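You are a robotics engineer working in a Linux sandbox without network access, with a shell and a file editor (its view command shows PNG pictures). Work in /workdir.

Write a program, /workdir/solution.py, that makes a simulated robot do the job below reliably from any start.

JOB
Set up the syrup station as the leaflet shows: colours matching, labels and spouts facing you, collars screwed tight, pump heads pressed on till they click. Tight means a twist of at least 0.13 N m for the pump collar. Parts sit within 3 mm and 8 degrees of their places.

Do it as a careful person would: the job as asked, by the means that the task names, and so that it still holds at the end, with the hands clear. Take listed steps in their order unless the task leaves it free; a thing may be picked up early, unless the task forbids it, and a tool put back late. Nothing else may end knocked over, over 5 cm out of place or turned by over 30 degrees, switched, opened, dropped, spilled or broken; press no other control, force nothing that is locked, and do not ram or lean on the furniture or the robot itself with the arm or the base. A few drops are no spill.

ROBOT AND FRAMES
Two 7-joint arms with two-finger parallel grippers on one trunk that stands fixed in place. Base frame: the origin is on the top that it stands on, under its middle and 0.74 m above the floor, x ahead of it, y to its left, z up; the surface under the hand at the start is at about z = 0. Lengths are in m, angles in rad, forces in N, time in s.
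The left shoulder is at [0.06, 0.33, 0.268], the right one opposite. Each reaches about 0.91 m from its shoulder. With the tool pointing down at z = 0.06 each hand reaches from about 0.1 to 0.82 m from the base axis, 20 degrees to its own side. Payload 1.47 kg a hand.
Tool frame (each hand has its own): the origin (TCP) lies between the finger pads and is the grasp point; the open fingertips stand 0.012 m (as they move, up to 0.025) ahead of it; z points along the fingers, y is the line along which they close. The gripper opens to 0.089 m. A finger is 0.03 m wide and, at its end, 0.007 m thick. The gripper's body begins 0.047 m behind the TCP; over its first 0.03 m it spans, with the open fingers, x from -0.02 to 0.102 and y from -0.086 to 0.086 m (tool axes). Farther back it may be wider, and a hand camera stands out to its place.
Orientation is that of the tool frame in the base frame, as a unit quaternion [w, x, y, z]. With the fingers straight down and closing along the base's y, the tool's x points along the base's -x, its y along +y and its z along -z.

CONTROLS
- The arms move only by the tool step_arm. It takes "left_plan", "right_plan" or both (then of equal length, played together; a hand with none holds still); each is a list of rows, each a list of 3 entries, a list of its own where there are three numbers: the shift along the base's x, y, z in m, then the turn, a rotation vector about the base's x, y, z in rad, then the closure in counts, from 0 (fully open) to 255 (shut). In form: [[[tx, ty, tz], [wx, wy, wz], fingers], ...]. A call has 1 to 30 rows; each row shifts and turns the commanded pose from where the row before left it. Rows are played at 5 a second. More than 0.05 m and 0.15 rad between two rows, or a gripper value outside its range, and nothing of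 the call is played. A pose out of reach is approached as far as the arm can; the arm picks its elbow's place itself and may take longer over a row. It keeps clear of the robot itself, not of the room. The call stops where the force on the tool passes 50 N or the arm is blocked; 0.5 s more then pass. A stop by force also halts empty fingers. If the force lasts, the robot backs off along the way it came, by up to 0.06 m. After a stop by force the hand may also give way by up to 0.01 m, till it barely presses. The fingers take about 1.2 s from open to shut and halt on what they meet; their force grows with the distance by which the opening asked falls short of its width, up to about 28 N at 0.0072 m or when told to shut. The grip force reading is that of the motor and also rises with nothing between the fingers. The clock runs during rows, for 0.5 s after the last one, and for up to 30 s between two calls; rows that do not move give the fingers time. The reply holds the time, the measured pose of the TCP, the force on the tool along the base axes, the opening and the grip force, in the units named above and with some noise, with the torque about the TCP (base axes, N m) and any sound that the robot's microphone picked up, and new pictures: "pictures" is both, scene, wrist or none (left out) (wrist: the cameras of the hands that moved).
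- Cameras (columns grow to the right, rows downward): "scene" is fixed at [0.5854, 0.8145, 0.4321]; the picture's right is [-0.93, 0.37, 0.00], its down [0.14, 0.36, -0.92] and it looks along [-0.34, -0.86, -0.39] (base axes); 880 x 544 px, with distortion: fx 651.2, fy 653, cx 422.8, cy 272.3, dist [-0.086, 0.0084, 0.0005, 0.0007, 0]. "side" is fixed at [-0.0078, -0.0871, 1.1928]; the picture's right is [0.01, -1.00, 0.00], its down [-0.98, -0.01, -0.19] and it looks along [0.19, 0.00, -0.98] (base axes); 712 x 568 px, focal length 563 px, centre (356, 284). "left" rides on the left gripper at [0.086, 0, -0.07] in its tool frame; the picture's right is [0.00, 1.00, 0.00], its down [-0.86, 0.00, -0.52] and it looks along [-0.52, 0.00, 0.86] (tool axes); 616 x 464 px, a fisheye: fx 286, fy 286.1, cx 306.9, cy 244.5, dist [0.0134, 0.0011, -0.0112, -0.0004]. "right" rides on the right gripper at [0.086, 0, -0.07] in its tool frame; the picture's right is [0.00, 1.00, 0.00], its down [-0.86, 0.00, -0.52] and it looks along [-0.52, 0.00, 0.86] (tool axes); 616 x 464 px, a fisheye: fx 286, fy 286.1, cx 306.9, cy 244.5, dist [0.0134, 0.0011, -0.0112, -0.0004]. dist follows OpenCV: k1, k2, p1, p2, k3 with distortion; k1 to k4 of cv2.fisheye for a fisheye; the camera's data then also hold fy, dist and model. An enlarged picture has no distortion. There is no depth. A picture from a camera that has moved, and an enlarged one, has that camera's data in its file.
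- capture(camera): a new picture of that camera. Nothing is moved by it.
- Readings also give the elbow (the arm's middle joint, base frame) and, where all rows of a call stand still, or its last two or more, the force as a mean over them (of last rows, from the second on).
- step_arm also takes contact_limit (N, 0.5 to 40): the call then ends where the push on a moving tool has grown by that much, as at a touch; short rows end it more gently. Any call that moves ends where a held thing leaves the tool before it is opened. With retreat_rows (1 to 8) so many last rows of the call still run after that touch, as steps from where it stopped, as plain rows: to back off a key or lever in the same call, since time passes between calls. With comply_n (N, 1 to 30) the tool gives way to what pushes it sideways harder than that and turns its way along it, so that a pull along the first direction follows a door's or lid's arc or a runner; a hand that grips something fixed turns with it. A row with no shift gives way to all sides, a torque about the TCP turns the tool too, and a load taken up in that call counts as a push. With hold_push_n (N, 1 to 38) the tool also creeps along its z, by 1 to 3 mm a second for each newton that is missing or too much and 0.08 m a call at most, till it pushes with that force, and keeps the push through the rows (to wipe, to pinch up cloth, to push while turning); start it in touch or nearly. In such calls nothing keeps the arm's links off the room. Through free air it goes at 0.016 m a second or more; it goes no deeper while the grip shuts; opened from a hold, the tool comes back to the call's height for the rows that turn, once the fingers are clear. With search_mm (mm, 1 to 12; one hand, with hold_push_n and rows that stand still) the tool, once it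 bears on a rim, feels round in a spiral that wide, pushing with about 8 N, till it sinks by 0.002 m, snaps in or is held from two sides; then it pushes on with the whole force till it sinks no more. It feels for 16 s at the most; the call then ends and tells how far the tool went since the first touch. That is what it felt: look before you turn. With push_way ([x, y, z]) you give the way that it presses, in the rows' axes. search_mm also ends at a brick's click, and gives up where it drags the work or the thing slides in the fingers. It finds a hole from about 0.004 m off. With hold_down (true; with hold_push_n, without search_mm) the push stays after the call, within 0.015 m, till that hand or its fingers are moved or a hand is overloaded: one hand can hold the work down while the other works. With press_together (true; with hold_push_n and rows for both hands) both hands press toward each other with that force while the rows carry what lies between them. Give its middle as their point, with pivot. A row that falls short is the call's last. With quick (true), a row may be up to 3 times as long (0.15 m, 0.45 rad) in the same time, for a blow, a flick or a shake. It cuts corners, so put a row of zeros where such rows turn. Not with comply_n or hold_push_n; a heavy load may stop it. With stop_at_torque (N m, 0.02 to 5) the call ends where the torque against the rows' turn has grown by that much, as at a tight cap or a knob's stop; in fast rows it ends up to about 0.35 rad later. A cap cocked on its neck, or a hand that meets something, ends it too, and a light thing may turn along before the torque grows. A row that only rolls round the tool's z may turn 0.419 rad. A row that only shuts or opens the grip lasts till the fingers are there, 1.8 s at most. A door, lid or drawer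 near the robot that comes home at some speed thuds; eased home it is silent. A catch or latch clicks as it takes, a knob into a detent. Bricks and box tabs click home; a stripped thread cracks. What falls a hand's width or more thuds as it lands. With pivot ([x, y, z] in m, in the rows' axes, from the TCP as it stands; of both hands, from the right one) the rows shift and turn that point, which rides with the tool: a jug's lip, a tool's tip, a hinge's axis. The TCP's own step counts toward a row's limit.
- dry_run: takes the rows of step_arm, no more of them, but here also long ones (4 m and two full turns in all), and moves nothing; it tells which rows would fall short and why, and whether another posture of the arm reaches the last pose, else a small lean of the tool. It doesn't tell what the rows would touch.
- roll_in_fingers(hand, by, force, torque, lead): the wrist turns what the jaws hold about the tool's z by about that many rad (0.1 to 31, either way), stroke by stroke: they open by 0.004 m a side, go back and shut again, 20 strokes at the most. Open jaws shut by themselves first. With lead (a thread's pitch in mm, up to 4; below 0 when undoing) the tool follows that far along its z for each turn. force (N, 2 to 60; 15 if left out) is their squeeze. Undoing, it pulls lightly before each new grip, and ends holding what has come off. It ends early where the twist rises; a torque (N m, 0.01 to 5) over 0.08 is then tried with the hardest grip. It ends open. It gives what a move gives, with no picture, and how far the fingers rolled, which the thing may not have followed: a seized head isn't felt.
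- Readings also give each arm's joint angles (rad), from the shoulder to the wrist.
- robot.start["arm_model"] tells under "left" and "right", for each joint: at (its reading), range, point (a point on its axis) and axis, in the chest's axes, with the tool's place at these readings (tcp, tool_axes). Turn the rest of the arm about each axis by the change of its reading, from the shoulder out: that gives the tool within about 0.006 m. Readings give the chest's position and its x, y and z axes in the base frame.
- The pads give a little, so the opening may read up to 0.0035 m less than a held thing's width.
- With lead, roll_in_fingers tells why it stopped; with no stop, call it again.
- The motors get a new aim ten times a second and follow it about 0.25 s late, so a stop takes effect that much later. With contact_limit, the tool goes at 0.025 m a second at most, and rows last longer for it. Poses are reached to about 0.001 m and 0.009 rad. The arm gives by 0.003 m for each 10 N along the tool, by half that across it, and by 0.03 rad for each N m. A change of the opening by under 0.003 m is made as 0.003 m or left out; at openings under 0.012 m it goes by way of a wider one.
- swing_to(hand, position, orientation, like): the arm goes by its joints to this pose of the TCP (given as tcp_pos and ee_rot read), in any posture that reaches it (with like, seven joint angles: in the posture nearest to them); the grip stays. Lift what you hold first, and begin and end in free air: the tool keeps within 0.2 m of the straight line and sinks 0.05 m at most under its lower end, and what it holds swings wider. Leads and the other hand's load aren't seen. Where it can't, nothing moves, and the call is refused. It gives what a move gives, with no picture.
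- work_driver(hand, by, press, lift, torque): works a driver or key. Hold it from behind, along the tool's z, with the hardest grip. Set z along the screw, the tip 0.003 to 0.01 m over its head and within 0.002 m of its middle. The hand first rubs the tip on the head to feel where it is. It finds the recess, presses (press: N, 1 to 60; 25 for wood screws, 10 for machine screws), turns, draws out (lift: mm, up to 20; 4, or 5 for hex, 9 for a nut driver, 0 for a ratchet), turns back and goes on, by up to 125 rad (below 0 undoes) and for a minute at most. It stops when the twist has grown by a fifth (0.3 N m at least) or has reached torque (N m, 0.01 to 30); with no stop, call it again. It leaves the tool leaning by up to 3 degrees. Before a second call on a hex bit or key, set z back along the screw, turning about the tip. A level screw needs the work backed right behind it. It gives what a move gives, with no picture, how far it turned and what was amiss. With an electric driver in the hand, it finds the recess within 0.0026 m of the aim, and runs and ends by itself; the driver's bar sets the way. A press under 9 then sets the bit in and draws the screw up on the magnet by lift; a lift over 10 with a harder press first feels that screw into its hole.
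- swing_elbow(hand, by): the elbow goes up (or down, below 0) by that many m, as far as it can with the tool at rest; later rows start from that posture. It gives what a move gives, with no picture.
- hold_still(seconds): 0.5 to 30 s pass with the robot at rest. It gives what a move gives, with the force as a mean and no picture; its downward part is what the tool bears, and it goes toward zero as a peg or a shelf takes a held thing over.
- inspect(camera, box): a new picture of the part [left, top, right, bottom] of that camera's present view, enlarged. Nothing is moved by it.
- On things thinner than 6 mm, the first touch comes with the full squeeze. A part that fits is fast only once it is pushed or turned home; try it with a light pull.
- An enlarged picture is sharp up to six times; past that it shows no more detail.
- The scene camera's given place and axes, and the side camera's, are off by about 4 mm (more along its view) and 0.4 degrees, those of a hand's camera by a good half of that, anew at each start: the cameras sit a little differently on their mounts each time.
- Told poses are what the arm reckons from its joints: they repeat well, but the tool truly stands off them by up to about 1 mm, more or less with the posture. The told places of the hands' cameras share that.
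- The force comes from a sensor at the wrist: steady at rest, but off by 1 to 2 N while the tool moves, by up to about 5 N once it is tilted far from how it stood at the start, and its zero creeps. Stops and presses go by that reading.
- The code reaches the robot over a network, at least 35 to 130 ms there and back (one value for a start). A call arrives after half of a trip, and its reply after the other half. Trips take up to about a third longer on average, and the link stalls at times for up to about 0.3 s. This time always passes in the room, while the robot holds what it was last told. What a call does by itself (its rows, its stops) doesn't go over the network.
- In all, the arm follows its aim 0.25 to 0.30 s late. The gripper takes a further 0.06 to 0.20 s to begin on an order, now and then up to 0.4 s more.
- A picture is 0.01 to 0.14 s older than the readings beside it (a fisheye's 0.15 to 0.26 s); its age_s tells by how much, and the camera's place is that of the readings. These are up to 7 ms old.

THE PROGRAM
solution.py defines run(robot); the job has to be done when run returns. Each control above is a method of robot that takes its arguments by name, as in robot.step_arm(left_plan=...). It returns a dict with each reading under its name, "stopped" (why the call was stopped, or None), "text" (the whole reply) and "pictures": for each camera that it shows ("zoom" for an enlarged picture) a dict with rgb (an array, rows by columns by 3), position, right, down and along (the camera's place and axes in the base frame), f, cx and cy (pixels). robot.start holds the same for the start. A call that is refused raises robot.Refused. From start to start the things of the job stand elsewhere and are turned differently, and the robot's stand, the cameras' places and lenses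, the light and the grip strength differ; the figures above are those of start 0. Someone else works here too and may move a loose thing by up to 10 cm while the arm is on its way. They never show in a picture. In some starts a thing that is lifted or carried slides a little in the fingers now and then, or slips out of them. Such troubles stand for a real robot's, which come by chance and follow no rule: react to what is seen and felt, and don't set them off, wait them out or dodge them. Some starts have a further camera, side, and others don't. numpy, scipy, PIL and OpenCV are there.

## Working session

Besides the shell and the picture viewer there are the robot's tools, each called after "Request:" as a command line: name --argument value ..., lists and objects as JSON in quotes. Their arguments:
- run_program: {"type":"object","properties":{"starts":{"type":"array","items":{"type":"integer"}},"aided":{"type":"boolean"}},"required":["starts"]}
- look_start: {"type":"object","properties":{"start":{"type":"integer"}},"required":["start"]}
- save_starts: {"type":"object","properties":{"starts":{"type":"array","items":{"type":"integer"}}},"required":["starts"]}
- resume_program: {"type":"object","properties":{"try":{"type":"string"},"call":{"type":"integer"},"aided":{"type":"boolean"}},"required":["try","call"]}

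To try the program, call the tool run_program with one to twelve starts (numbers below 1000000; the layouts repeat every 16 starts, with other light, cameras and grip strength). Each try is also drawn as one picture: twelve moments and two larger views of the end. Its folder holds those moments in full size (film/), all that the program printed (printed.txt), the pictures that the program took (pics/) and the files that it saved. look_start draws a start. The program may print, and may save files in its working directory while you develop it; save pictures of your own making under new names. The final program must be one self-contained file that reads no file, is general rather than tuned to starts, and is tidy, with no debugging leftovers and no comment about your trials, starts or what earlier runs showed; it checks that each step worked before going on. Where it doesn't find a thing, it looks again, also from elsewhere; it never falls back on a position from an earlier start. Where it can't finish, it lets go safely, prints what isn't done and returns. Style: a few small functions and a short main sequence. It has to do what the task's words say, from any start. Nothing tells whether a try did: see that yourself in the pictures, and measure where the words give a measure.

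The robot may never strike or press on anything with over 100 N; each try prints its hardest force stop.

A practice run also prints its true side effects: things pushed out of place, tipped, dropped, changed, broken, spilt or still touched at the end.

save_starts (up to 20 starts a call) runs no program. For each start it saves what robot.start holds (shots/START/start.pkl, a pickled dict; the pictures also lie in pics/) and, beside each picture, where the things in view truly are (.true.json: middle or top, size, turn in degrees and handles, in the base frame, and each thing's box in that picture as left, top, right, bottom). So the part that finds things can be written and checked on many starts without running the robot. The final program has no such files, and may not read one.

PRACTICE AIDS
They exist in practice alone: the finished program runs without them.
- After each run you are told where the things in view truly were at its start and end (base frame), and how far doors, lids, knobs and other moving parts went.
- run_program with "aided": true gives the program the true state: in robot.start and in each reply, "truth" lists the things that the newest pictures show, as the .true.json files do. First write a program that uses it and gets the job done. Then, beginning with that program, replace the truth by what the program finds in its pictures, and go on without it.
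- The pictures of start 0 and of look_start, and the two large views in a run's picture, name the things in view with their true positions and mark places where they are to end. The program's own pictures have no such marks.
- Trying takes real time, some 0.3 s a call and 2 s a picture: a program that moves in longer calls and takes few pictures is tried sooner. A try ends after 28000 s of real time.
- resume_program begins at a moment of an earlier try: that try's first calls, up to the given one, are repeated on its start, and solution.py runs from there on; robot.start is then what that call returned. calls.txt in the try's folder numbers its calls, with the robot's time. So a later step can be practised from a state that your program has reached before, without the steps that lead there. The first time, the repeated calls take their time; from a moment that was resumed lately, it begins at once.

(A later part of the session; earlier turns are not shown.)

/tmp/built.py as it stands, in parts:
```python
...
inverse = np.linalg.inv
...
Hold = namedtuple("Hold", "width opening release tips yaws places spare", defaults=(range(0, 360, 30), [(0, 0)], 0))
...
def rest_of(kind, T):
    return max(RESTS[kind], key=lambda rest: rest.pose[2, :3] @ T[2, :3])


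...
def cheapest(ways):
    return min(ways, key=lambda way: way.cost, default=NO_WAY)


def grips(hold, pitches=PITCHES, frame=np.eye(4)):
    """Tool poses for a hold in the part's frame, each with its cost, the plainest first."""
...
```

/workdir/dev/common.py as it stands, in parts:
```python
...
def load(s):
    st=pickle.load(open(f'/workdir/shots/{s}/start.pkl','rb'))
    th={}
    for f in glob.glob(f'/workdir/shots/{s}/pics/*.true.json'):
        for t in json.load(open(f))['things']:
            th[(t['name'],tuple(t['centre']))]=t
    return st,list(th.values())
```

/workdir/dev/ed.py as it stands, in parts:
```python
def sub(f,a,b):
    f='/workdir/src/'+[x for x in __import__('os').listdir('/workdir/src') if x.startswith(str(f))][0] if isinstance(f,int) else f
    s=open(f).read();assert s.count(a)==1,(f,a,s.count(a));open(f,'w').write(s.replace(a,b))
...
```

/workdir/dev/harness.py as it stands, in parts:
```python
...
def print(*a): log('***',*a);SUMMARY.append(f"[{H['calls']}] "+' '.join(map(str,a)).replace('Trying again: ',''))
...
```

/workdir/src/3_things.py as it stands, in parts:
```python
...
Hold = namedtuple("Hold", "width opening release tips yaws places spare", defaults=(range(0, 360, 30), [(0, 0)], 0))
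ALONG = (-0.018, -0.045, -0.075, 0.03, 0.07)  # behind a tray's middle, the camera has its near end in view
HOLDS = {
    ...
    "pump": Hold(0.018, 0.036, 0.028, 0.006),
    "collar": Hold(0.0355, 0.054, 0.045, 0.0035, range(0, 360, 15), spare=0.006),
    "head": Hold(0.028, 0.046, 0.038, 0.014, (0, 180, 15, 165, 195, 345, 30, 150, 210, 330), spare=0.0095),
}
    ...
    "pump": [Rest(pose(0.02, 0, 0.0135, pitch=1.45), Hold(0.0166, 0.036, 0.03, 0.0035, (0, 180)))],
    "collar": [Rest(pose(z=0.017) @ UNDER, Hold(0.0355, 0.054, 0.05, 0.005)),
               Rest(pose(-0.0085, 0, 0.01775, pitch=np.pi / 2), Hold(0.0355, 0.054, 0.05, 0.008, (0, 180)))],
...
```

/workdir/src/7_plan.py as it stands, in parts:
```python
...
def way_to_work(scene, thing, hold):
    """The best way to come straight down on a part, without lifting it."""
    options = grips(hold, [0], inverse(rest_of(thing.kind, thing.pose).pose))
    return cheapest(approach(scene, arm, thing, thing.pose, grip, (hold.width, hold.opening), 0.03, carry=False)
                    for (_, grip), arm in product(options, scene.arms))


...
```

```bash
. /workdir/dev/env; cd /workdir; cat src/8_handling.py
```

```text
# ---------------------------------------------------------------- handling

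def go_over(scene, thing, way, opening=None):
    """Takes the hand to the top of its way down, and checks that the rest of the way is in reach and clear."""
    if way.cost == np.inf:
        raise Failed(f"there is no room to handle the {thing}")
    arm, tool = way.arm, way.at @ way.grip
    scene.tried.append((arm, tool))
    if opening is not None:
        arm.jaws(opening)
    if not take_turn(scene, arm, way.joints):
        raise Failed(f"there is no way to the {thing}")
    rows = arm.rows_between(arm.aim, raised(tool, way.depth), 0.03) + arm.rows_between(raised(tool, way.depth), tool, 0.03)
    if "every row is in reach" not in scene.robot.dry_run(**{f"{arm.side}_plan": rows})["text"]:
        raise Failed(f"the {arm.side} hand can't get down to the {thing}")
    scene.tried.pop()
    view = photograph(scene, arm)
    if arm.load and measure_load(scene, arm, view) and misfit(inverse(arm.grasp), way.grip, 0.008, 0.08):
        raise Failed(f"the {thing} has slid between the jaws")
    review(scene, arm, view)
    scene.tried.append((arm, tool))
    arm.way_out = way


def lower(arm, target, step=0.005):
    if not arm.move(target, step, contact_limit=6):
        raise Failed(f"the {arm.side} hand was stopped on its way down")


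def holding(arm):
    return abs(arm.width - arm.rest.hold.width) < min(0.005, 0.6 * arm.rest.hold.width)


def notice_loss(arm):
    """Takes note of a part that is no longer between the jaws."""
    if arm.load and not holding(arm):
        print(f"The {arm.load} has slipped out of the jaws.")
        arm.load.found, arm.load.upset = False, True
        arm.load.setbacks += 1
        let_go(arm, arm.rest.hold.opening)


def withdraw(arm):
    """Goes back up to free air, the way that the hand came down."""
    way, arm.way_out = arm.way_out, None
    notice_loss(arm)
    for _ in range(2 if way else 0):
        rise = max((way.at @ way.grip)[2, 3] + way.depth - arm.aim[2, 3], 0)
        arrived = arm.move(raised(arm.aim, rise), 0.01) and arm.move(way.hover, 0.025)
        notice_loss(arm)
        if arrived:
            return


def reach(scene, thing, way, opening):
    """Brings the jaws to their place on a thing, after a close look at it."""
    arm, landmark = way.arm, thing.landmark()
    go_over(scene, thing, way, opening)
    lower(arm, raised(way.at @ way.grip, way.depth))
    if not (there := locate(scene, arm, photograph(scene, arm), landmark, landmark.pose, FLAT / 2)):
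        scene.doubt(landmark)
    if not there or misfit(thing.pose, way.at, 0.012, 0.2):
        raise Failed(f"the {thing} is not where it was")
    lower(arm, raised(thing.pose @ way.grip, way.depth))
    lower(arm, raised(thing.pose @ way.grip, 0.012))
    lower(arm, thing.pose @ way.grip, 0.003)


def square_up(arm):
    """Turns the jaws till they lie flat on a bottle's faces. Askew, they close less far."""
    hold, way, before = HOLDS["bottle"], 1, np.inf
    for _ in range(4):
        askew = (arm.width - hold.width) / 0.035
        if not 0.025 < askew < 0.4:
            return
        way, before = way if askew < before else -way, askew
        arm.jaws(hold.opening)
        arm.move(arm.aim @ arm.grasp @ pose(yaw=way * min(askew, 0.15)) @ inverse(arm.grasp), 0.01)
        arm.jaws(hold.width - 0.012)


def grip(arm, thing, rest):
    arm.load, arm.rest, arm.patience = thing, rest, thing.setbacks + 2
    arm.grasp = arm.first_grasp = inverse(arm.aim) @ thing.pose
    arm.jaws(max(rest.hold.width - 0.012, 0))
    if thing.kind == "bottle" and upright(thing.pose):
        square_up(arm)
    if not holding(arm):
        let_go(arm, rest.hold.opening)
        raise Failed(f"the jaws missed the {thing}")


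def let_go(arm, opening):
    arm.load = None
    arm.jaws(opening)


def pick(scene, thing):
    way, rest = way_to_pick(scene, thing, thing.pose), rest_of(thing.kind, thing.pose)
    if way.cost == np.inf and (thing.kind not in ("bottle", "pump") or lying(thing.pose)):
        return drag(scene, thing)
    reach(scene, thing, way, rest.hold.opening)
    grip(way.arm, thing, rest)
    thing.placed = False


def drag(scene, thing):
    """Slides a part that is hemmed in to where it has more room, with the shut fingertips on its top."""
    target = roomier(scene, thing)
    reach(scene, thing, way := way_to_drag(scene, thing, target), 0)
    arm, shift = way.arm, (target - thing.pose)[:3, 3] * [1, 1, 0]
    arm.move(raised(arm.aim, -np.ptp(thing.skin()[:, 2]) - 0.004), 0.001, contact_limit=3)
    arm.move(pose(*shift) @ arm.aim, 0.003, hold_push_n=4, push_way=[0, 0, -1])
    arm.aim, thing.pose, thing.placed = arm.tool, target, thing.is_seat(target)
    thing.found, thing.upset = thing.placed, thing.upset or thing.kind not in TRAYS


def hand_over(scene, giver):
    """Passes a part that was not upright to the other hand, which takes it with the usual grip."""
    thing, taker = giver.load, scene.other(giver)
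    rest, usual = RESTS[thing.kind][0], counter_grip(thing.kind, inverse(giver.first_grasp), giver.rest.hold.width)
    if usual is None or thing.setbacks > giver.patience:
        return set_down(scene, giver)
    give, take = meeting(scene, giver, usual)
    taker.jaws(rest.hold.opening)
    if not (take_turn(scene, giver, give) and travel(scene, taker, take)):
        raise Failed(f"the hands can't meet to turn the {thing} over")
    measure_load(scene, giver, photograph(scene, giver))
    ready, target = taker.aim, thing.pose @ usual
    try:
        lower(taker, target @ pose(z=-0.03))
        lower(taker, target, 0.003)
        grip(taker, thing, rest)
        let_go(giver, giver.rest.hold.release)
        giver.move(giver.aim @ pose(z=-0.06), 0.005)
    finally:
        taker.move(ready, 0.005)
    scene.active = giver


def set_down(scene, arm):
    """Puts the held part down out of its place."""
    thing, way = arm.load, way_to_set_down(scene, arm)
    go_over(scene, thing, way)
    lower(arm, raised(way.at @ inverse(arm.grasp), way.depth))
    lower(arm, raised(way.at @ inverse(arm.grasp), 0.006))
    arm.move(raised(way.at @ inverse(arm.grasp), -0.002), 0.0015, contact_limit=5)
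    let_go(arm, arm.rest.hold.release)
    thing.pose, thing.found = way.at, thing.setbacks <= arm.patience and not thing.faces


def line_up(scene, way):
    """Lines the held part up over its place, both seen in one picture. Gives the tool pose that seats it."""
    arm, thing, landmark = way.arm, way.arm.load, way.arm.load.base.landmark()
    offset, target = inverse(thing.goal()) @ way.at, way.at @ inverse(arm.grasp)
    for _ in range(3):
        lower(arm, raised(target, way.depth))
        view = photograph(scene, arm)
        if not measure_load(scene, arm, view):
            raise Failed(f"the {thing} can't be made out between the jaws")
        if not locate(scene, arm, view, landmark, landmark.pose, FLAT / 3):
            scene.doubt(landmark)
            raise Failed(f"the {landmark} can't be made out under the {thing}")
        lag = pose(*(arm.aim - arm.tool)[:2, 3])
        target = lag @ thing.goal() @ offset @ inverse(arm.grasp)
        if not misfit(raised(target, way.depth), arm.aim, 0.002, 0.03):
            break
    lower(arm, raised(target, way.depth))
    return target


def seat(arm, target):
    """Lowers the held part till the tool is at the target; where it meets a rim, it feels for the way in."""
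    kind = arm.load.kind
    lower(arm, raised(target, ENTRY[kind] + 0.005))
    arm.move(raised(target, -0.002), 0.003 if kind == "pump" else 0.002, contact_limit=6)
    high = lambda: arm.tool[2, 3] > target[2, 3] + (-0.001 if kind == "head" else 0.003)
    for options in ({"rows": 6}, {"search_mm": 4}):
        if high():
            arm.push(14 if kind == "head" else 7, **options)
    if high():
        raise Failed(f"the {arm.load} did not go into its place")


def slide_in(arm, target):
    """Dips the further end of a tray into its place and slides it up to the wall there, so that the other end will fall in."""
    tray, end = target @ arm.grasp, -np.sign(inverse(arm.grasp)[1, 3])
    dipped = tray @ pose(y=-0.004 * end, roll=-0.055 * end) @ inverse(arm.grasp)
    lower(arm, raised(dipped, 0.012))
    arm.move(dipped, 0.002, contact_limit=6)
    if arm.tool[2, 3] > dipped[2, 3] + 0.004:
        raise Failed(f"the {arm.load} did not go into its place")
    if arm.move(pose(*0.012 * end * tray[:3, 1]) @ arm.aim, 0.0005, contact_limit=3.5):
        arm.move(pose(*-0.008 * end * tray[:3, 1]) @ arm.aim, 0.002)


def put(scene, arm):
    """Puts the held part in its place, or else down where it can be looked at and taken with a better grip."""
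    thing = arm.load
    if thing.setbacks:
        measure_load(scene, arm, photograph(scene, arm))
    way = way_in(scene, arm, thing, inverse(arm.grasp))
    if thing.kind != "pump" and (way.cost > DETOUR + 1 or thing.setbacks > arm.patience or thing.faces) or way.cost == np.inf:
        return set_down(scene, arm)
    go_over(scene, thing, way)
    (slide_in if thing.kind in TRAYS else seat)(arm, line_up(scene, way))
    let_go(arm, HOLDS[thing.kind].release)
    thing.pose, thing.placed = thing.loose(), True
    if thing.kind == "bottle":
        thing.faces = dict(zip(FACES, (0.2, 0, 0, 0)))
    if thing.kind not in TRAYS:
        check(scene, arm, thing)


def check(scene, arm, thing):
    """Makes sure by a picture from above that a part is at its place."""
    withdraw(arm)
    if not locate(scene, arm, photograph(scene, arm), thing, thing.pose, FLAT / 4) or not thing.is_seat(thing.pose):
        thing.found = thing.placed = scene.rack.found = False
        thing.upset = True
        raise Failed(f"the {thing} does not sit right")


def poise(scene, thing):
    """Brings the shut fingertips to just above the middle of a part that is in its place. Gives the arm."""
    way = way_to_work(scene, thing, Hold(0, 0, 0, TOPS[thing.kind] + 0.013))
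    reach(scene, thing, way, 0)
    return way.arm


def proud(arm, thing):
    """How far a part stands above its place, felt with the shut fingertips."""
    level = thing.goal()[2, 3] + TOPS[thing.kind] + fingertip(0)
    arm.move(raised(arm.aim, level - 0.004 - arm.aim[2, 3]), 0.001, contact_limit=4)
    return arm.tool[2, 3] - level


def feel_over(scene, tray):
    """Feels which way up a tray has fallen: when it is upright, a pan's middle is low and a grate's high."""
    tray.upset, way = False, way_to_work(scene, tray, Hold(0, 0, 0, 0.03))
    reach(scene, tray, way, 0)
    way.arm.move(raised(way.arm.aim, -0.021), 0.001, contact_limit=4)
    high = way.arm.tool[2, 3] - fingertip(0) > 0.012
    if upright(tray.pose) != (high == (tray.kind == "grate")):
        tray.pose = tray.pose @ TUMBLED[tray.kind][0].pose


def bed_in(scene, tray):
    """Feels whether a tray lies flat in its place, and rubs it in if it has caught on the rim."""
    arm = poise(scene, tray)
    for search in (3, 5, 0):
        if (height := proud(arm, tray)) < 0.0008 or not search:
            break
        arm.push(6, search_mm=search)
        arm.move(raised(arm.aim, 0.006), 0.003)
    if not -0.003 < height < 0.0008:
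        tray.pose, tray.placed, tray.found = raised(tray.goal(), HOLDS[tray.kind].spare), False, height > 0
        raise Failed(f"the {tray} does not lie flat")
    tray.pose = tray.goal()


def screw(scene, collar):
    """Screws a collar down till it is tight."""
    way = way_to_work(scene, collar, HOLDS["collar"])
    reach(scene, collar, way, HOLDS["collar"].opening)
    arm, start = way.arm, way.arm.tool[2, 3]
    reply = arm.read(scene.robot.roll_in_fingers(hand=arm.side, by=20, force=15, torque=0.2, lead=3))
    arm.aim = arm.tool
    arm.jaws(HOLDS["collar"].opening)
    collar.pose = raised(collar.pose, arm.tool[2, 3] - start)
    if "rose to the torque" not in str(reply["stopped"]) or collar.pose[2, 3] > collar.goal()[2, 3] + 0.002:
        raise Failed("a collar is not tight yet")


def align(scene, head):
    """Turns a head, where it sits, so that its spout comes round to the front."""
    way = way_to_work(scene, head, HOLDS["head"])
    reach(scene, head, way, HOLDS["head"].opening)
    arm, askew = way.arm, np.clip(heading(inverse(head.goal()) @ head.pose), -0.3, 0.3)
    grip(arm, head, RESTS["head"][0])
    arm.move(head.pose @ pose(yaw=-askew) @ inverse(arm.grasp), 0.01, stop_at_torque=0.5)
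    let_go(arm, HOLDS["head"].release)
    check(scene, arm, head)


def press(scene, head):
    """Presses a head, harder and harder, till it clicks."""
    arm = poise(scene, head)
    above = arm.aim
    if proud(arm, head) > 0.002:
        for force in (12, 20, 26, 32, 38, 38):
            if "heard" in arm.push(force, 8, comply_n=1.5):
                break
        arm.move(raised(arm.aim, 0.045), 0.005)
        arm.aim = arm.tool  # the arm has sprung back
        arm.move(above, 0.005)
    height = proud(arm, head)
    head.pose = raised(head.pose, head.goal()[2, 3] + height - head.pose[2, 3])
    if height > 0.002:
        raise Failed(f"the {head} did not click")
    check(scene, arm, head)
```

```bash
. /workdir/dev/env; cd /workdir; cat dev/sim.py | head -80; cat dev/t_tumble.py; cat dev/build.sh; cat dev/drop.py; cat dev/harness.py
```

```text
"""offline end-to-end run: kinematic fake + vision stubbed by truth. usage: sim.py verbose layouts..."""
from fake import *
import time,builtins
np.set_printoptions(precision=2,suppress=True,linewidth=200)
g=module();G=type('G',(),{})();vars(G).update(g);globals().update({k:v for k,v in g.items() if not k.startswith('__')})
LAY=pickle.load(open('/workdir/dev/layouts.pkl','rb'))
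class World(Fake):
    def __init__(s,n,lay=None):
        super().__init__(g,n);s.items=[[k,c,T.copy()] for k,c,T in lay or LAY[n]];s.held={};s.widths={};s.clock=0
        cs=iter(COLOURS)
        for it in s.items:
            if it[0]=='head': it[1]=next(cs)
    def tool(s,n): return s.arms[n].forward(s.q[n][None])[0][0]
    def reply(s,**k):
        for n,(it,grasp) in s.held.items(): it[2]=s.tool(n)@grasp
        return super().reply(**k)
    def swing_to(s,hand,position,orientation,like):
        s.clock+=2+np.abs(np.array(like)-s.q[hand]).max();return super().swing_to(hand,position,orientation,like)
    def step_arm(s,**k):
        extra={};n=[n for n in s.arms if n+'_plan' in k][0];T=s.tool(n);c=k[n+'_plan'][0][2]
        under=[it for it in s.items if it[0] in TOPS and norm(it[2][:2,3]-T[:2,3])<.01 and s.w[n]<.002 and n not in s.held]
        top=max([it[2][2,3]+TOPS[it[0]]+.025 for it in under],default=-1)
        if 'search_mm' in k: k={n+'_plan':[[[0,0,-.003],[0,0,0],c]]}
        elif 'hold_push_n' in k:
            for it in under: it[2][2,3]=.1595;extra=dict(heard='snap')
            k={n+'_plan':[[[0,0,.1595+.0525-T[2,3]],[0,0,0],c]]}
        elif T[2,3]+sum(r[0][2] for r in k[n+'_plan'])<top: k={n+'_plan':[[[0,0,top-T[2,3]],[0,0,0],c]]};extra=dict(stopped='touch')
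        super().step_arm(**k)
        for n in s.arms:
            if n+'_plan' not in k: continue
            rows=k[n+'_plan'];s.clock+=.8+sum(max(.2,norm(r[0])/.025*('contact_limit' in k)) for r in rows);T=s.tool(n)
            if n in s.held:
                it=s.held[n][0];w=s.widths[n]
                if s.w[n]>w:
                    del s.held[n];rest=rest_of(it[0],it[2]).pose;hs=np.array(dict(pan=[0,.01],grate=[0,.014],pump=[.1,.132],collar=[0,.127],head=[0,.163]).get(it[0],[0,.01]))
                    if not s.held: it[2][2,3]=hs[np.abs(hs-it[2][2,3]).argmin()] if upright(rest) else rest[2,3]
                else: s.w[n]=w
            elif not np.any(rows[0][0]) and not np.any(rows[0][1]):
                tip=apply(T,np.array([[0,0,.018]]));d,it=min(((gap(apply(inverse(it[2]),tip),SHAPES[it[0]])[0],it) for it in s.items if it[0] in HOLDS),key=lambda x:x[0])
                w=HOLDS[it[0]].width if (inverse(it[2])@T)[2,2]<-.6 else rest_of(it[0],it[2]).hold.width
                if d<.012 and s.w[n]<w: s.held[n]=it,inverse(T)@it[2];s.w[n]=s.widths[n]=w
        return s.reply(**extra)
    def roll_in_fingers(s,hand,**k):
        T=s.tool(hand);s.clock+=60;it=min((it for it in s.items if it[0]=='collar'),key=lambda it:norm(it[2][:3,3]-T[:3,3]));d=it[2][2,3]-.121;it[2][2,3]-=d
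        s.step_arm(**{hand+'_plan':[[[0,0,-d],[0,0,0],100]]});return s.reply(stopped='the twist at the wrist rose to the torque asked for')
    def inspect(s,camera,box): return dict(pictures={'zoom':s.capture(camera)['pictures'][camera]})
W=None
def candidates(thing): return [it[2] for it in W.items if it[0]==thing.kind and it[1]==thing.colour]
def fit(views,thing,start,freedom,others=(),pivot=None,slop=None):
    n=SYMMETRY.get(thing.kind,1)*(30 if SYMMETRY.get(thing.kind)==12 else 1)
    for T in candidates(thing):
        if norm(T[:3,3]-start[:3,3])<max(3*freedom[0],.005) and (thing.placed or views[-1].shows(apply(T,skin_of(thing.kind)),others).mean()>.1):
            T=min((T@pose(yaw=y) for y in np.arange(n)*2*np.pi/n),key=lambda U:norm(U-start))
            if not misfit(T,start,1,.5): return T,.9,np.eye(4)
    return start,0.,np.eye(4)
def spots(scene,view,thing,rest):
    out=[];others=scene.cover(thing)
    for T in candidates(thing):
        if norm(T[:3,3]-view.eye)<.66 and view.shows(apply(T,skin_of(thing.kind)),others).mean()>.6:
            r=rest_of(thing.kind,T).pose
            if upright(rest) and abs(T[2,2])>.7: out.append(pose(*T[:2,3],0,heading(T)+(np.pi/2 if thing.kind=='bottle' else 0)))
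            elif r is rest: out.append(T)
    return out
def label_contrast(view,b,turn): return 1.3*any(it[0]=='bottle' and not misfit(it[2],b.pose@pose(yaw=turn),.02,.3) for it in W.items)-.2
g.update(is_dark=lambda view,T:any(it[0]=="grate" and norm(it[2][:2,3]-T[:2,3])<.03 for it in W.items),fit=fit,spots=spots,label_contrast=label_contrast)
def desc(w):
    if w.cost==np.inf: return 'NONE'
    T=w.at@w.grip;return f"{w.arm.side[0]} c{w.cost:.1f} p{np.degrees(np.arccos(min(1,-T[2,2]))):.0f} sw{w.joints[2]:.1f} sh{norm(w.hover[:2,3]-T[:2,3])*100:.0f} {T[:2,3]}"
OUT=[]
def go_over(S,t,w,*a):
    if VERB or w.cost>4.5: OUT.append(f'{t}: {desc(w)}')
    return G.go_over(S,t,w,*a)
def travel(S,a,q):
    ok=G.travel(S,a,q)
    if not ok and VERB: OUT.append(f'no travel {a.side} {a.joints} -> {q}')
    return ok
g['travel']=travel;g['go_over']=go_over;g['print']=lambda *a:OUT.append(' '.join(map(str,a)).replace('Trying again','!'))
def play(n,lay=None):
    global W;W=World(n,lay);t0=time.time();OUT.clear();g['viewpoints'].cache_clear()
    try: g['run'](W)
"""offline: parts start tumbled. usage: t_tumble.py verbose layout kind:index..."""
import sim,os
from sim import *
sim.VERB=int(sys.argv[1]);n=int(sys.argv[2]);lay=[list(x) for x in LAY[n]]
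for a in sys.argv[3:]:
    k,i=a.split(':');it=[x for x in lay if x[0]==k and upright(x[2])][0];T=it[2]
    if k=='pump': T=pose(*map(float,os.environ.get("AT",".25,-.05").split(",")),0,1.)
    it[2]=pose(*T[:2,3],0,heading(T))@TUMBLED[k][int(i)].pose
sim.play(n,lay)
#!/bin/sh
cd /workdir && cat src/[0-9]*.py "$@" > solution.py && python -c "import ast;ast.parse(open('solution.py').read())" && wc -l solution.py

# ---- dev: lets each part of the kinds in DROP fall once, from a random height of its first lift
DROPPED=set();_withdraw=withdraw;DR=np.random.default_rng()
def withdraw(arm):
    t=arm.load
    if t and arm.way_out and t not in DROPPED and upright(arm.rest.pose) and DR.random()<DROP.get(t.kind,0):
        h=DR.uniform(*dict(bottle=(.025,.07),pump=(.03,.15)).get(t.kind,(.04,.19)));log('DROP',t,'from %.0f'%(h*1e3))
        arm.move(raised(arm.aim,h),.01);c=arm.closure;arm.jaws(arm.rest.hold.opening);arm.jaws(max(arm.rest.hold.width-.012,0))
    if t: DROPPED.add(t)
    _withdraw(arm)


# ======================================================== DEV HARNESS
import pickle, time, hashlib, traceback, base64, sys
np.set_printoptions(precision=1, suppress=True, linewidth=200)
KIND={'syrup rack':'rack','pump stand':'stand','leaflet':'leaflet','drip pan':'pan','drip grate':'grate','syrup pump':'pump','pump collar':'collar','pump head':'head'}
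H=dict(calls=0,time=0,truth=[],fits=[],states={},scene=None,events=[])
def true_pose(t):
    k=KIND.get(t['name'],'bottle');T=pose(*t['centre'][:2],t['foot_top_z'][0],np.radians(t['yaw']+90))
    if k=='head': T=T@pose(0.0225)
    if k=='pump': T=T@pose(z=0.088)
    return k,T
_print=print;LOG=open('log.txt','w');SUMMARY=[]
def log(*a): _print(f"[{H['calls']} {H['time']:.0f}s]",*a,file=LOG,flush=True)
def print(*a): log('***',*a);SUMMARY.append(f"[{H['calls']}] "+' '.join(map(str,a)).replace('Trying again: ',''))
def off_truth(thing,T):
    c=[(norm(U[:3,3]-T[:3,3]),U,t) for t in H['truth'] for k,U in [true_pose(t)] if k==thing.kind]
    if not c: return 'no truth'
    d,U,t=min(c,key=lambda x:x[0]);n=SYMMETRY.get(thing.kind,1);a=(heading(T)-heading(U)+np.pi/n)%(2*np.pi/n)-np.pi/n
    return f"err {(T-U)[:3,3]*1e3} "+(f"{np.degrees(a):.1f}deg " if n<12 else '')+(f"tilt {t['tilt']}" if t['tilt'] else '')+(' !!' if d>.003 and thing.kind!='leaflet' else '')
class Proxy:
    def __init__(s,r,start): s._r=r;s.start=start;s.Refused=r.Refused
    def __getattr__(s,name):
        f=getattr(s._r,name)
        def call(**k):
            H['calls']+=1
            try: r=f(**k)
            except s._r.Refused as e: H['calls']-=1;log('REFUSED',name,str(e)[:200],np.array(k.get('like',0))*10,np.array(k.get('position',0))*1e3);raise
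            H['time']=r.get('time',H['time'])
            if 'hold_push_n' in k or name=='roll_in_fingers': log('PUSH',k.get('hold_push_n'),k.get('search_mm'),[np.array(r[a+'_tcp_pos'])*1e3 for a in('left','right') if a+'_plan' in k],[x for x in r['text'].split('\n') if not x.startswith(('left_','right_','chest','time'))],[np.array(r[a+'_contact_force']) for a in('left','right') if a+'_plan' in k])
            if name=='swing_to' and (dev:=np.abs(np.array(r[k['hand']+'_joint angles'])-k['like']).max())>.15: log('SWING off by %.2f'%dev)
            if name=='capture' and 'truth' in r: H['truth']=r['truth']
            if r.get('stopped') or 'heard' in r or 'out of reach' in r['text'] or name=='dry_run' and 'every row' not in r['text']:
                log(name,'stopped:',str(r.get('stopped')).replace('the force on the tool changed by as much as was asked','touch').split(';')[0],'heard:',r.get('heard'),[np.array(r[a+'_contact_force']) for a in('left','right') if a+'_plan' in k and a+'_contact_force' in r],r['text'][:300] if name=='dry_run' or 'out of reach' in r['text'] else '')
            return r
        return call
def flat_solids(ss): return [(s.low,s.high,s.radius,s.at,s.profile) for s in ss]
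def flat_view(v): return dict(pic={k:x for k,x in v.picture.items() if k!='rgb'},key=hashlib.md5(np.ascontiguousarray(v.picture['rgb']).tobytes()).hexdigest(),camera=v.camera,mount=v.mount,blinds=flat_solids(v.blinds))
_fit=fit
def fit(views,thing,start,freedom,others=(),pivot=None,slop=np.zeros(6)):
    r=_fit(views,thing,start,freedom,others,pivot,slop);who=[sys._getframe(i).f_code.co_name for i in range(1,7)]
    H['fits'].append(dict(call=H['calls'],who=who,kind=thing.kind,colour=thing.colour,placed=thing.placed,views=[flat_view(v) for v in views],start=start,freedom=freedom,others=flat_solids(others),pivot=pivot,slop=slop,result=r,truth=H['truth']))
    H['last']=r
    return r
_photograph=photograph
def photograph(scene,arm):
    v=_photograph(scene,arm);H['events'].append(dict(call=H['calls'],view=flat_view(v),truth=H['truth'],who=sys._getframe(1).f_code.co_name,state=state_of(scene)));return v
_match=match
def match(*a,**k):
    H['match']=_match(*a,**k);return H['match']
_trace_spout=trace_spout
def trace_spout(*a,**k):
    H['match']=_trace_spout(*a,**k);return H['match']
_locate=locate
def locate(scene,arm,view,thing,T,*a,**k):
    ok=_locate(scene,arm,view,thing,T,*a,**k);U,share=H['match'][:2]
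    log(' ',sys._getframe(1).f_code.co_name,'locate',arm.side[0],thing,'ok' if ok else 'NO',f'{share:.2f} at',U[:3,3]*1e3,'moved',(U-T)[:3,3]*1e3,off_truth(thing,U));return ok
_measure_load=measure_load
def measure_load(scene,arm,view,*a,**k):
    G=arm.grasp
    try: return _measure_load(scene,arm,view,*a,**k)
    finally:
        U=arm.load.pose;log('  load',arm.load,' '.join('%.2f'%f['result'][1] for f in H['fits'] if f['call']==H['calls'] and 'measure_load' in f['who'][:3]),'shift',(arm.grasp-G)[:3,3]*1e3,'turn',np.degrees(Rotation.from_matrix(arm.grasp[:3,:3]@G[:3,:3].T).as_rotvec()),'width %.1f'%(arm.width*1e3),off_truth(arm.load,U))
def traced(name,before=None,after=None):
    f=globals()[name]
    def g(*a,**k):
        if before: log(name,before(*a,**k))
        t=time.process_time();r=f(*a,**k)
        if after: log(name,'->',after(r,*a,**k),'cpu %.1f'%(time.process_time()-t))
        return r
    globals()[name]=g
def way_text(w):
    if w.cost==np.inf: return 'NONE'
    T=w.at@w.grip;return f"{w.arm.side[0]} c{w.cost:.1f} pitch{np.degrees(np.arccos(min(1,-T[2,2]))):.0f} sw{w.joints[2]:.1f} sh{norm(w.hover[:2,3]-T[:2,3])*100:.0f} at {T[:3,3]*1e3}"
def state_of(S):
    ix=lambda t:None if t is None else S.things.index(t)
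    return dict(things=[{k:(dict(v) if k=='faces' else v.copy() if isinstance(v,np.ndarray) else v) for k,v in vars(t).items() if k not in('base',)} for t in S.things],active=S.arms.index(S.active),
                arms=[dict(load=ix(a.load),**{k:getattr(a,k) for k in('closure','grasp','first_grasp','aim','mount','mount_error','tool','joints','width','patience')},rest=[r is a.rest for r in RESTS[a.load.kind]].index(True) if a.load else 0) for a in S.arms])
_advance=advance
def advance(scene,part):
    H['scene']=scene;H['states'][H['calls']]=state_of(scene);log('==== advance',part,scene.things.index(part),'cpu %.0f'%time.process_time(),'rss',H.get('rss'))
    dump()
    if STOP and STOP(scene,part) or H['time']>LIMIT: raise KeyboardInterrupt
    return _advance(scene,part)
traced('go_over',lambda S,t,w,*a,**k:f'{t} {way_text(w)}')
traced('choose_view',None,lambda r,S,*a,**k:f'{S.active.side} {S.active.tool[:3,3]*1e3} yaw {np.degrees(heading(S.active.tool)):.0f}')
traced('calibrate',None,lambda r,S,a:f"{a.side} share {H['last'][1]:.2f} mount {a.mount_error[:3,3]*1e3} {Rotation.from_matrix(a.mount_error[:3,:3]).as_rotvec()*1e3} rack {off_truth(S.rack,S.rack.pose)}")
traced('read_label',None,lambda r,S,a,v,b:f"{b} faces {[round(float(x),2) for x in b.faces.values()]} "+(str([round(np.degrees(heading(inverse(true_pose(t)[1])@b.pose))) for t in H['truth'] if 'bottle' in t['name'] and norm(np.array(t['centre'][:2])-b.pose[:2,3])<.02]) if not b.faces else ''))
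traced('grip',None,lambda r,a,t,x:f'width {a.width*1e3:.1f}')
traced('proud',None,lambda r,a,t:f'{t} {r*1e3:.1f} force {a.force}')
traced('slide_in',None,lambda r,a,T:f"tool-target {(a.tool-T)[:3,3]*1e3} force {a.force}")
traced('seat',None,lambda r,a,T:f"tool-target {(a.tool-T)[:3,3]*1e3} force {a.force}")
STOP=None;RESUME=None;LIMIT=3600
def dump():
    import resource
    with open('log.pkl','ab') as f: pickle.dump(dict(fits=H['fits'],events=H['events'],states=H['states'],start=H['keep']),f)
    H.update(fits=[],events=[],states={},rss=resource.getrusage(0).ru_maxrss//1024)
_run=run
def run(robot):
    start=robot.start
    if RESUME:
        saved=pickle.loads(base64.b64decode(RESUME));start=dict(saved['start'],**{k:v for k,v in robot.start.items() if k!='pictures'});H['calls']=saved['call']
    P=Proxy(robot,start);H['truth']=start.get('truth',[])
    keep={k:v for k,v in start.items() if k!='pictures'};keep['pictures']={c:dict(p,rgb=np.zeros_like(p['rgb'])[:,:,:0]) for c,p in start['pictures'].items() if c in('left','right')}
    H['keep']=keep
    try:
        if not RESUME: return _run(P)
        S=Scene(P);st=saved['state'];S.active=S.arms[st['active']]
        for t,d in zip(S.things,st['things']): vars(t).update({k:v for k,v in d.items() if k not in('tone','seat')})
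        for a,d in zip(S.arms,st['arms']): vars(a).update(d);a.load=None if d['load'] is None else S.things[d['load']];a.rest=a.load and RESTS[a.load.kind][d['rest']]
        S.parked={S.other(a):a.body(berths(S,a)[0],BERTH) for a in S.arms}
        try:
            for parts in S.steps: do_step(S,parts)
        except Stuck as e: print('Stopped:',e)
        finish(S);print('left',[str(p) for ps in S.steps for p in ps if not p.done])
    except KeyboardInterrupt: log('stop asked')
    except Exception: print(traceback.format_exc()[-1200:])
    finally:
        dump();log('end cpu %.0f'%time.process_time());_print(' | '.join(dict((x.split('] ',1)[1],x) for x in SUMMARY).values())[-600:])
```

```bash
. /workdir/dev/env; cd /workdir; timeout 560 python dev/sim.py 0 2 8 10 13 0 5 2>&1 | tail -40
```

```text
2 cpu 149 calls 1501 sim 1741 | collar: r c4.6 p40 sw0.0 sh5 [ 0.15 -0.28] | collar: l c5.0 p40 sw0.0 sh5 [ 0.15 -0.28] | collar: NONE | !: there is no room to handle the collar | collar: r c4.6 p40 sw0.0 sh5 [ 0.15 -0.28] | collar: l c5.0 p40 sw0.0 sh5 [ 0.15 -0.28] | collar: NONE | !: there is no room to handle the collar
8 cpu 74 calls 1088 sim 1258 | pan: l c5.1 p14 sw0.0 sh0 [0.02 0.63] | grate: l c5.9 p14 sw0.0 sh0 [0.32 0.46] | The syrup station is set up.
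10 cpu 39 calls 1087 sim 1273 | The syrup station is set up.
13 cpu 44 calls 1090 sim 1246 | The syrup station is set up.
0 cpu 34 calls 1074 sim 1229 | The syrup station is set up.
5 cpu 59 calls 1031 sim 1103 | The syrup station is set up.
```

```bash
. /workdir/dev/env; cd /workdir; tail -5 dev/sim.py; timeout 560 python dev/sim.py 1 2 2>&1 | tr '|' '\n' | sed -n '20,80p'; python - <<'E'
import pickle,numpy as np
np.set_printoptions(precision=3,suppress=True)
L=pickle.load(open('/workdir/dev/layouts.pkl','rb'))
for k,c,T in L[2]: print(k,c,T[:3,3],round(np.degrees(np.arctan2(T[1,0],T[0,0]))))
E
```

```text
    finally: print(f'{n} cpu {time.time()-t0:.0f} calls {W.calls} sim {W.clock:.0f}',*OUT[:None if VERB else 8],sep='\n   ' if VERB else ' | ',flush=True)
VERB=0
if __name__=='__main__':
    VERB=int(sys.argv[1])
    for n in sys.argv[2:]: play(int(n))
   collar: l c0.3 p40 sw0.0 sh5 [ 0.15 -0.27]
   collar: r c1.1 p40 sw0.0 sh5 [ 0.15 -0.28]
   collar: r c1.3 p40 sw0.0 sh5 [ 0.15 -0.28]
   collar: l c1.6 p40 sw0.0 sh5 [ 0.15 -0.28]
   collar: l c1.8 p40 sw0.0 sh5 [ 0.15 -0.28]
   collar: r c2.7 p40 sw0.0 sh5 [ 0.15 -0.27]
   collar: r c3.0 p40 sw0.0 sh5 [ 0.15 -0.27]
   collar: l c3.3 p40 sw0.0 sh5 [ 0.15 -0.28]
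   collar: l c3.5 p40 sw0.0 sh5 [ 0.15 -0.28]
   collar: r c4.4 p40 sw0.0 sh5 [ 0.15 -0.28]
   collar: r c4.6 p40 sw0.0 sh5 [ 0.15 -0.28]
   collar: l c5.0 p40 sw0.0 sh5 [ 0.15 -0.28]
   collar: NONE
   !: there is no room to handle the collar
   collar: r c0.4 p0 sw0.0 sh0 [ 0.44 -0.44]
   collar: r c0.2 p0 sw0.0 sh0 [ 0.35 -0.25]
   collar: l c0.0 p0 sw0.0 sh0 [ 0.35 -0.25]
   collar: l c0.8 p14 sw0.0 sh0 [ 0.19 -0.13]
   collar: l c0.0 p14 sw0.0 sh0 [ 0.35 -0.33]
   collar: r c0.3 p0 sw0.0 sh0 [ 0.35 -0.34]
   collar: l c0.3 p40 sw0.0 sh5 [ 0.15 -0.27]
   collar: r c1.1 p40 sw0.0 sh5 [ 0.15 -0.28]
   collar: r c1.3 p40 sw0.0 sh5 [ 0.15 -0.28]
   collar: l c1.6 p40 sw0.0 sh5 [ 0.15 -0.28]
   collar: l c1.8 p40 sw0.0 sh5 [ 0.15 -0.28]
   collar: r c2.7 p40 sw0.0 sh5 [ 0.15 -0.27]
   collar: r c3.0 p40 sw0.0 sh5 [ 0.15 -0.27]
   collar: l c3.3 p40 sw0.0 sh5 [ 0.15 -0.28]
   collar: l c3.5 p40 sw0.0 sh5 [ 0.15 -0.28]
   collar: r c4.4 p40 sw0.0 sh5 [ 0.15 -0.28]
   collar: r c4.6 p40 sw0.0 sh5 [ 0.15 -0.28]
   collar: l c5.0 p40 sw0.0 sh5 [ 0.15 -0.28]
   collar: NONE
   !: there is no room to handle the collar
   collar: NONE
   !: there is no room to handle the collar
   collar: NONE
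   !: there is no room to handle the collar
   collar: NONE
   !: there is no room to handle the collar
   collar: NONE
   !: there is no room to handle the collar
   collar: NONE
   !: there is no room to handle the collar
   collar: NONE
   !: there is no room to handle the collar
   collar: NONE
   !: there is no room to handle the collar
   collar: NONE
   !: there is no room to handle the collar
   collar: NONE
   !: there is no room to handle the collar
   collar: NONE
   !: there is no room to handle the collar
   collar: NONE
   !: there is no room to handle the collar
   collar: NONE
   !: there is no room to handle the collar
   collar: NONE
   !: there is no room to handle the collar
   collar: NONE
pan None [0.226 0.255 0.   ] -87
grate None [0.186 0.043 0.   ] -11
bottle red [0.355 0.112 0.   ] 12
pump None [ 0.222 -0.459  0.1  ] 3
bottle green [ 0.051 -0.183  0.   ] -96
pump None [ 0.226 -0.534  0.1  ] 3
bottle yellow [0.482 0.066 0.   ] 75
pump None [ 0.23  -0.609  0.1  ] 3
collar None [ 0.142 -0.282  0.   ] -5
head red [ 0.297 -0.593  0.   ] 99
collar None [ 0.436 -0.443  0.   ] 79
head red [ 0.086 -0.471  0.01 ] 98
collar None [ 0.19 -0.13  0.  ] 145
head red [ 0.336 -0.485  0.   ] -80
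leaflet None [ 0.593 -0.209  0.   ] -2
rack None [ 0.312 -0.25   0.   ] 0
stand None [ 0.161 -0.537  0.   ] 3
```

```bash
. /workdir/dev/env; cd /workdir; grep -n "go_over collar\|DROP\|\*\*\*\|dry_run" runs/024_start2/log.txt | cut -c1-220 | head -20; echo; grep -n "go_over collar\|DROP collar\|\*\*\*\|dry_run" runs/032_start34/log.txt | cut -c1-260 | head -30
```

```text
46:[101 137s] *** Trying again: the pan has slid between the jaws
162:[412 584s] go_over collar l c0.3 pitch0 sw0.0 sh0 at [ 189.8 -129.6   27.2]
167:[435 629s] go_over collar l c0.0 pitch0 sw0.0 sh0 at [ 347.9 -163.5  154.2]
175:[454 648s] go_over collar r c0.0 pitch0 sw0.0 sh0 at [ 347.  -162.4  154.2]
181:[477 737s] go_over collar l c3.3 pitch23 sw0.0 sh0 at [ 147.3 -279.1   31.2]
204:[500 780s] go_over collar l c0.1 pitch23 sw0.0 sh0 at [ 351.6 -248.3  158.2]
212:[520 802s] go_over collar r c0.3 pitch0 sw0.0 sh0 at [ 345.2 -250.7  154.2]
217:[543 888s] go_over collar r c0.4 pitch0 sw0.0 sh0 at [ 436.4 -442.8   27.2]
221:[559 911s] go_over collar r c0.4 pitch0 sw0.0 sh0 at [ 345.9 -338.3  154.2]
231:[580 948s] go_over collar r c0.8 pitch0 sw0.0 sh0 at [ 346.1 -337.9  154.2]
313:[798 1297s] *** The syrup station is set up.

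46:[102 156s] *** Trying again: the pan has slid between the jaws
161:[413 645s] *** The pump has slipped out of the jaws.
181:[463 712s] go_over collar r c0.0 pitch0 sw0.0 sh0 at [ 434.6 -444.1   27.2]
184:[477 734s] DROP collar from 132
186:[480 740s] *** The collar has slipped out of the jaws.
189:[486 745s] go_over collar l c3.3 pitch23 sw0.0 sh0 at [ 147.4 -276.3   31.2]
201:[504 784s] *** Trying again: the left hand was stopped on its way down
203:[506 788s] go_over collar l c0.8 pitch14 sw0.0 sh0 at [ 184.5 -131.4   30.2]
207:[522 829s] go_over collar l c0.0 pitch14 sw0.0 sh0 at [ 345.3 -334.7  157.2]
216:[542 851s] go_over collar r c0.3 pitch0 sw0.0 sh0 at [ 347.9 -337.   154.2]
222:[566 942s] go_over collar r c2.0 pitch14 sw0.0 sh0 at [ 357.  -412.    31.7]
230:[601 1001s] go_over collar l c0.0 pitch0 sw0.0 sh0 at [ 346.5 -164.   153.5]
242:[626 1037s] go_over collar r c0.0 pitch0 sw0.0 sh0 at [ 346.1 -160.2  154.2]
248:[648 1128s] go_over collar l c1.6 pitch32 sw0.0 sh5 at [ 147.5 -279.    54.2]
250:[658 1152s] dry_run stopped: None heard: None [] left hand would fall short: row 6, 7, 8 (row 6: the arm would meet the robot's body; short by 0.019 m and 0.0 rad; no clear posture reaches the last pose from here)
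251:[658 1152s] *** Trying again: the left hand can't get down to the collar
253:[658 1152s] go_over collar r c2.7 pitch32 sw0.0 sh5 at [ 147.5 -279.    54.2]
254:[668 1173s] dry_run stopped: None heard: None [] right hand would fall short: row 6, 7, 8 (row 6: the arm would meet the robot's body; short by 0.021 m and 0.0 rad; no clear posture reaches the last pose from here)
255:[668 1173s] *** Trying again: the right hand can't get down to the collar
257:[668 1173s] go_over collar l c3.1 pitch32 sw0.0 sh5 at [ 147.5 -279.    54.2]
258:[678 1194s] dry_run stopped: None heard: None [] left hand would fall short: row 6 (row 6: the arm would meet the robot's body; short by 0.019 m and 0.0 rad; no clear posture reaches the last pose from here)
259:[678 1194s] *** Trying again: the left hand can't get down to the collar
261:[678 1194s] go_over collar r c4.2 pitch32 sw0.0 sh5 at [ 147.5 -279.    54.2]
264:[688 1215s] dry_run stopped: None heard: None [] right hand would fall short: row 6, 7, 8 (row 6: the arm would meet the robot's body; short by 0.021 m and 0.0 rad; no clear posture reaches the last pose from here)
265:[688 1215s] *** Trying again: the right hand can't get down to the collar
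267:[688 1215s] go_over collar l c4.6 pitch32 sw0.0 sh5 at [ 147.5 -279.    54.2]
268:[698 1236s] dry_run stopped: None heard: None [] left hand would fall short: row 6, 7, 8 (row 6: the arm would meet the robot's body; short by 0.02 m and 0.0 rad; no clear posture reaches the last pose from here)
269:[698 1236s] *** Trying again: the left hand can't get down to the collar
271:[698 1236s] go_over collar r c5.7 pitch32 sw0.0 sh5 at [ 147.5 -279.    54.2]
273:[708 1259s] dry_run stopped: None heard: None [] right hand would fall short: row 6, 7, 8 (row 6: the arm would meet the robot's body; short by 0.021 m and 0.0 rad; no clear posture reaches the last pose from here)
```

```bash
. /workdir/dev/env; cd /workdir; sed -n '186,203p;244,250p' runs/032_start34/log.txt | cut -c1-230; echo; sed -n '180,204p' runs/024_start2/log.txt | cut -c1-200; ls runs/033*; cat runs/033*/printed.txt | head -40
```

```text
[480 740s] *** The collar has slipped out of the jaws.
[483 743s] ==== advance collar 15 cpu 77 rss 214
[486 745s]   look_for locate r collar ok 0.80 at [ 357.2 -407.7   17. ] moved [ 0.3 -0.5  0. ] no truth
[486 745s] go_over collar l c3.3 pitch23 sw0.0 sh0 at [ 147.4 -276.3   31.2]
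[494 769s] SWING off by 0.18
[503 783s]   reach locate l collar ok 0.94 at [ 139.8 -283.5    0. ] moved [-2.3 -4.1  0. ] no truth
[504 784s] step_arm stopped: None heard: None [array([ 0.6,  1. , -1. ])] time: 784.4
left_tcp_pos: [0.1481, -0.2763, 0.0654]
left_ee_rot: [0.052, 0.946, 0.256, -0.193]
left_contact_force: [0.6, 1.0, -1.0]
left_torque: [-0.18, 0.13, 0.07]
left_gripper_width: 0.0536
left_grip_force: 0.1
left_joint angles: [1.269, 0.614, 0.063, 1.724, 0.524, 0.761, 1.471]
left_elbow: [0.120
[504 784s] *** Trying again: the left hand was stopped on its way down
[506 788s] ==== advance collar 16 cpu 84 rss 214
[506 788s] go_over collar l c0.8 pitch14 sw0.0 sh0 at [ 184.5 -131.4   30.2]
[641 1063s]   reach locate r collar ok 0.89 at [ 345.1 -162.6  127. ] moved [-1.  -2.4  0. ] err [-1.9 -0.6  0. ] 
[645 1120s] PUSH None None [] ['fingers rolled: 12.2', 'strokes: 6', 'stopped: the twist at the wrist rose to the torque asked for'] []
[645 1120s] roll_in_fingers stopped: the twist at the wrist rose to the torque asked for heard: None [] 
[648 1128s] ==== advance collar 15 cpu 111 rss 214
[648 1128s] go_over collar l c1.6 pitch32 sw0.0 sh5 at [ 147.5 -279.    54.2]
[651 1137s] SWING off by 0.19
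[658 1152s] dry_run stopped: None heard: None [] left hand would fall short: row 6, 7, 8 (row 6: the arm would meet the robot's body; short by 0.019 m and 0.0 rad; no clear posture reaches the last pose from here)

[477 737s] ==== advance collar 15 cpu 68 rss 209
[477 737s] go_over collar l c3.3 pitch23 sw0.0 sh0 at [ 147.3 -279.1   31.2]
[480 746s] SWING off by 0.19
[494 772s]   reach locate l collar ok 0.97 at [ 141.1 -282.4    0. ] moved [-0.9 -0.2  0. ] err [-0.9 -0.4  0. ] 
[498 778s] grip -> width 36.0 cpu 0.0
[499 779s] step_arm stopped: None heard: None [array([ 0.2, -0.2, -0.2])] time: 779.2
left_tcp_pos: [0.1462, -0.2792, 0.039]
left_ee_rot: [0.05, 0.948, 0.25, -0.19]
left_contact_force: [0.2, -0.2, -0.2]
left_torque: [0.0, 0.03, -0.03]
left_gripper_width: 0.036
left_grip_force: 27.6
left_joint angles: [0.454, 1.141, 1.121, 1.681, -0.806, 0.836, 2.257]
left_elbow: [0.287, 0
[500 780s] step_arm stopped: None heard: None [array([ 0.1, -0.3, -0.1])] time: 780.0
left_tcp_pos: [0.1463, -0.2792, 0.0389]
left_ee_rot: [0.05, 0.948, 0.25, -0.19]
left_contact_force: [0.1, -0.3, -0.1]
left_torque: [0.01, 0.0, -0.03]
left_gripper_width: 0.036
left_grip_force: 27.7
left_joint angles: [0.454, 1.141, 1.121, 1.681, -0.806, 0.836, 2.257]
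left_elbow: [0.287, 
[500 780s] ==== advance collar 15 cpu 71 rss 209
[500 780s] go_over collar l c0.1 pitch23 sw0.0 sh0 at [ 351.6 -248.3  158.2]
calls.txt
film
film.png
pics
printed.txt
probe.pkl
solution.py
```

```bash
. /workdir/dev/env; cd /workdir; cat dev/ed.py | head -20; python - <<'E'
from ed import *
sub(3,'''ALONG = (-0.018,''','''ABOUT_MIDDLE = [(0, 0), (-0.008, 0), (0.008, 0)]
ALONG = (-0.018,''')
sub(3,'''range(0, 360, 15), spare=0.006),''','''range(0, 360, 15), ABOUT_MIDDLE, 0.006),''')
sub(3,'''30, 150, 210, 330), spare=0.0095),''','''30, 150, 210, 330), ABOUT_MIDDLE, 0.0095),''')
sub(3,'''Hold(0.0355, 0.054, 0.05, 0.005)),''','''Hold(0.0355, 0.054, 0.05, 0.005, places=ABOUT_MIDDLE)),''')
sub(7,'''    options = grips(hold, [0], inverse(rest_of(thing.kind, thing.pose).pose))
    return cheapest(approach''','''    options = grips(hold._replace(places=[(0, 0)]), [0], inverse(rest_of(thing.kind, thing.pose).pose))
    return cheapest(approach''')
E
timeout 560 python dev/sim.py 1 2 2>&1 | grep -n "cpu\|collar\|head\|!" | head -30
```

```text
def sub(f,a,b):
    f='/workdir/src/'+[x for x in __import__('os').listdir('/workdir/src') if x.startswith(str(f))][0] if isinstance(f,int) else f
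    s=open(f).read();assert s.count(a)==1,(f,a,s.count(a));open(f,'w').write(s.replace(a,b))
def between(f,a,b,new):
    f='/workdir/src/'+[x for x in __import__('os').listdir('/workdir/src') if x.startswith(str(f))][0] if isinstance(f,int) else f
    s=open(f).read();i=s.index(a);j=s.index(b,i+1) if b else len(s);open(f,'w').write(s[:i]+new+s[j:])
1:2 cpu 65 calls 1050 sim 1163
20:   collar: l c6.2 p23 sw0.0 sh0 [ 0.15 -0.28]
21:   collar: l c0.1 p23 sw0.0 sh0 [ 0.36 -0.16]
22:   collar: r c0.0 p0 sw0.0 sh0 [ 0.35 -0.16]
23:   collar: r c0.2 p0 sw0.0 sh0 [ 0.44 -0.44]
24:   collar: r c0.2 p0 sw0.0 sh0 [ 0.35 -0.25]
25:   collar: l c0.0 p0 sw0.0 sh0 [ 0.35 -0.25]
26:   collar: l c0.8 p14 sw0.0 sh0 [ 0.19 -0.13]
27:   collar: l c0.0 p14 sw0.0 sh0 [ 0.35 -0.33]
28:   collar: r c0.3 p0 sw0.0 sh0 [ 0.35 -0.34]
29:   red head: r c2.9 p23 sw0.0 sh0 [ 0.3 -0.6]
30:   red head: r c1.1 p23 sw-0.5 sh0 [ 0.34 -0.17]
31:   red head: l c0.0 p0 sw0.0 sh0 [ 0.35 -0.16]
32:   green head: r c3.0 p23 sw0.0 sh0 [ 0.08 -0.48]
33:   green head: r c0.7 p23 sw0.0 sh0 [ 0.34 -0.25]
34:   green head: r c0.2 p0 sw0.0 sh0 [ 0.35 -0.25]
35:   yellow head: r c0.5 p0 sw0.0 sh0 [ 0.34 -0.49]
36:   yellow head: r c0.0 p0 sw0.0 sh0 [ 0.35 -0.34]
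37:   yellow head: r c0.4 p0 sw0.0 sh0 [ 0.35 -0.34]
```

```bash
. /workdir/dev/env; cd /workdir; (timeout 280 python dev/t_tumble.py 0 3 head:1 head:4 head:0 collar:1 2>&1 | cut -c1-600; timeout 280 python dev/t_tumble.py 0 6 head:2 head:3 pump:0 2>&1 | cut -c1-600)
```

```text
3 cpu 114 calls 1769 sim 2115 | Looking again for: red head, green head, collar | !: the green head is not where it was | !: the green head is not where it was | green head: r c4.8 p20 sw0.0 sh0 [ 0.27 -0.25] | green head: r c4.7 p40 sw0.0 sh0 [ 0.26 -0.25] | green head: NONE | !: there is no room to handle the green head | green head: NONE
```

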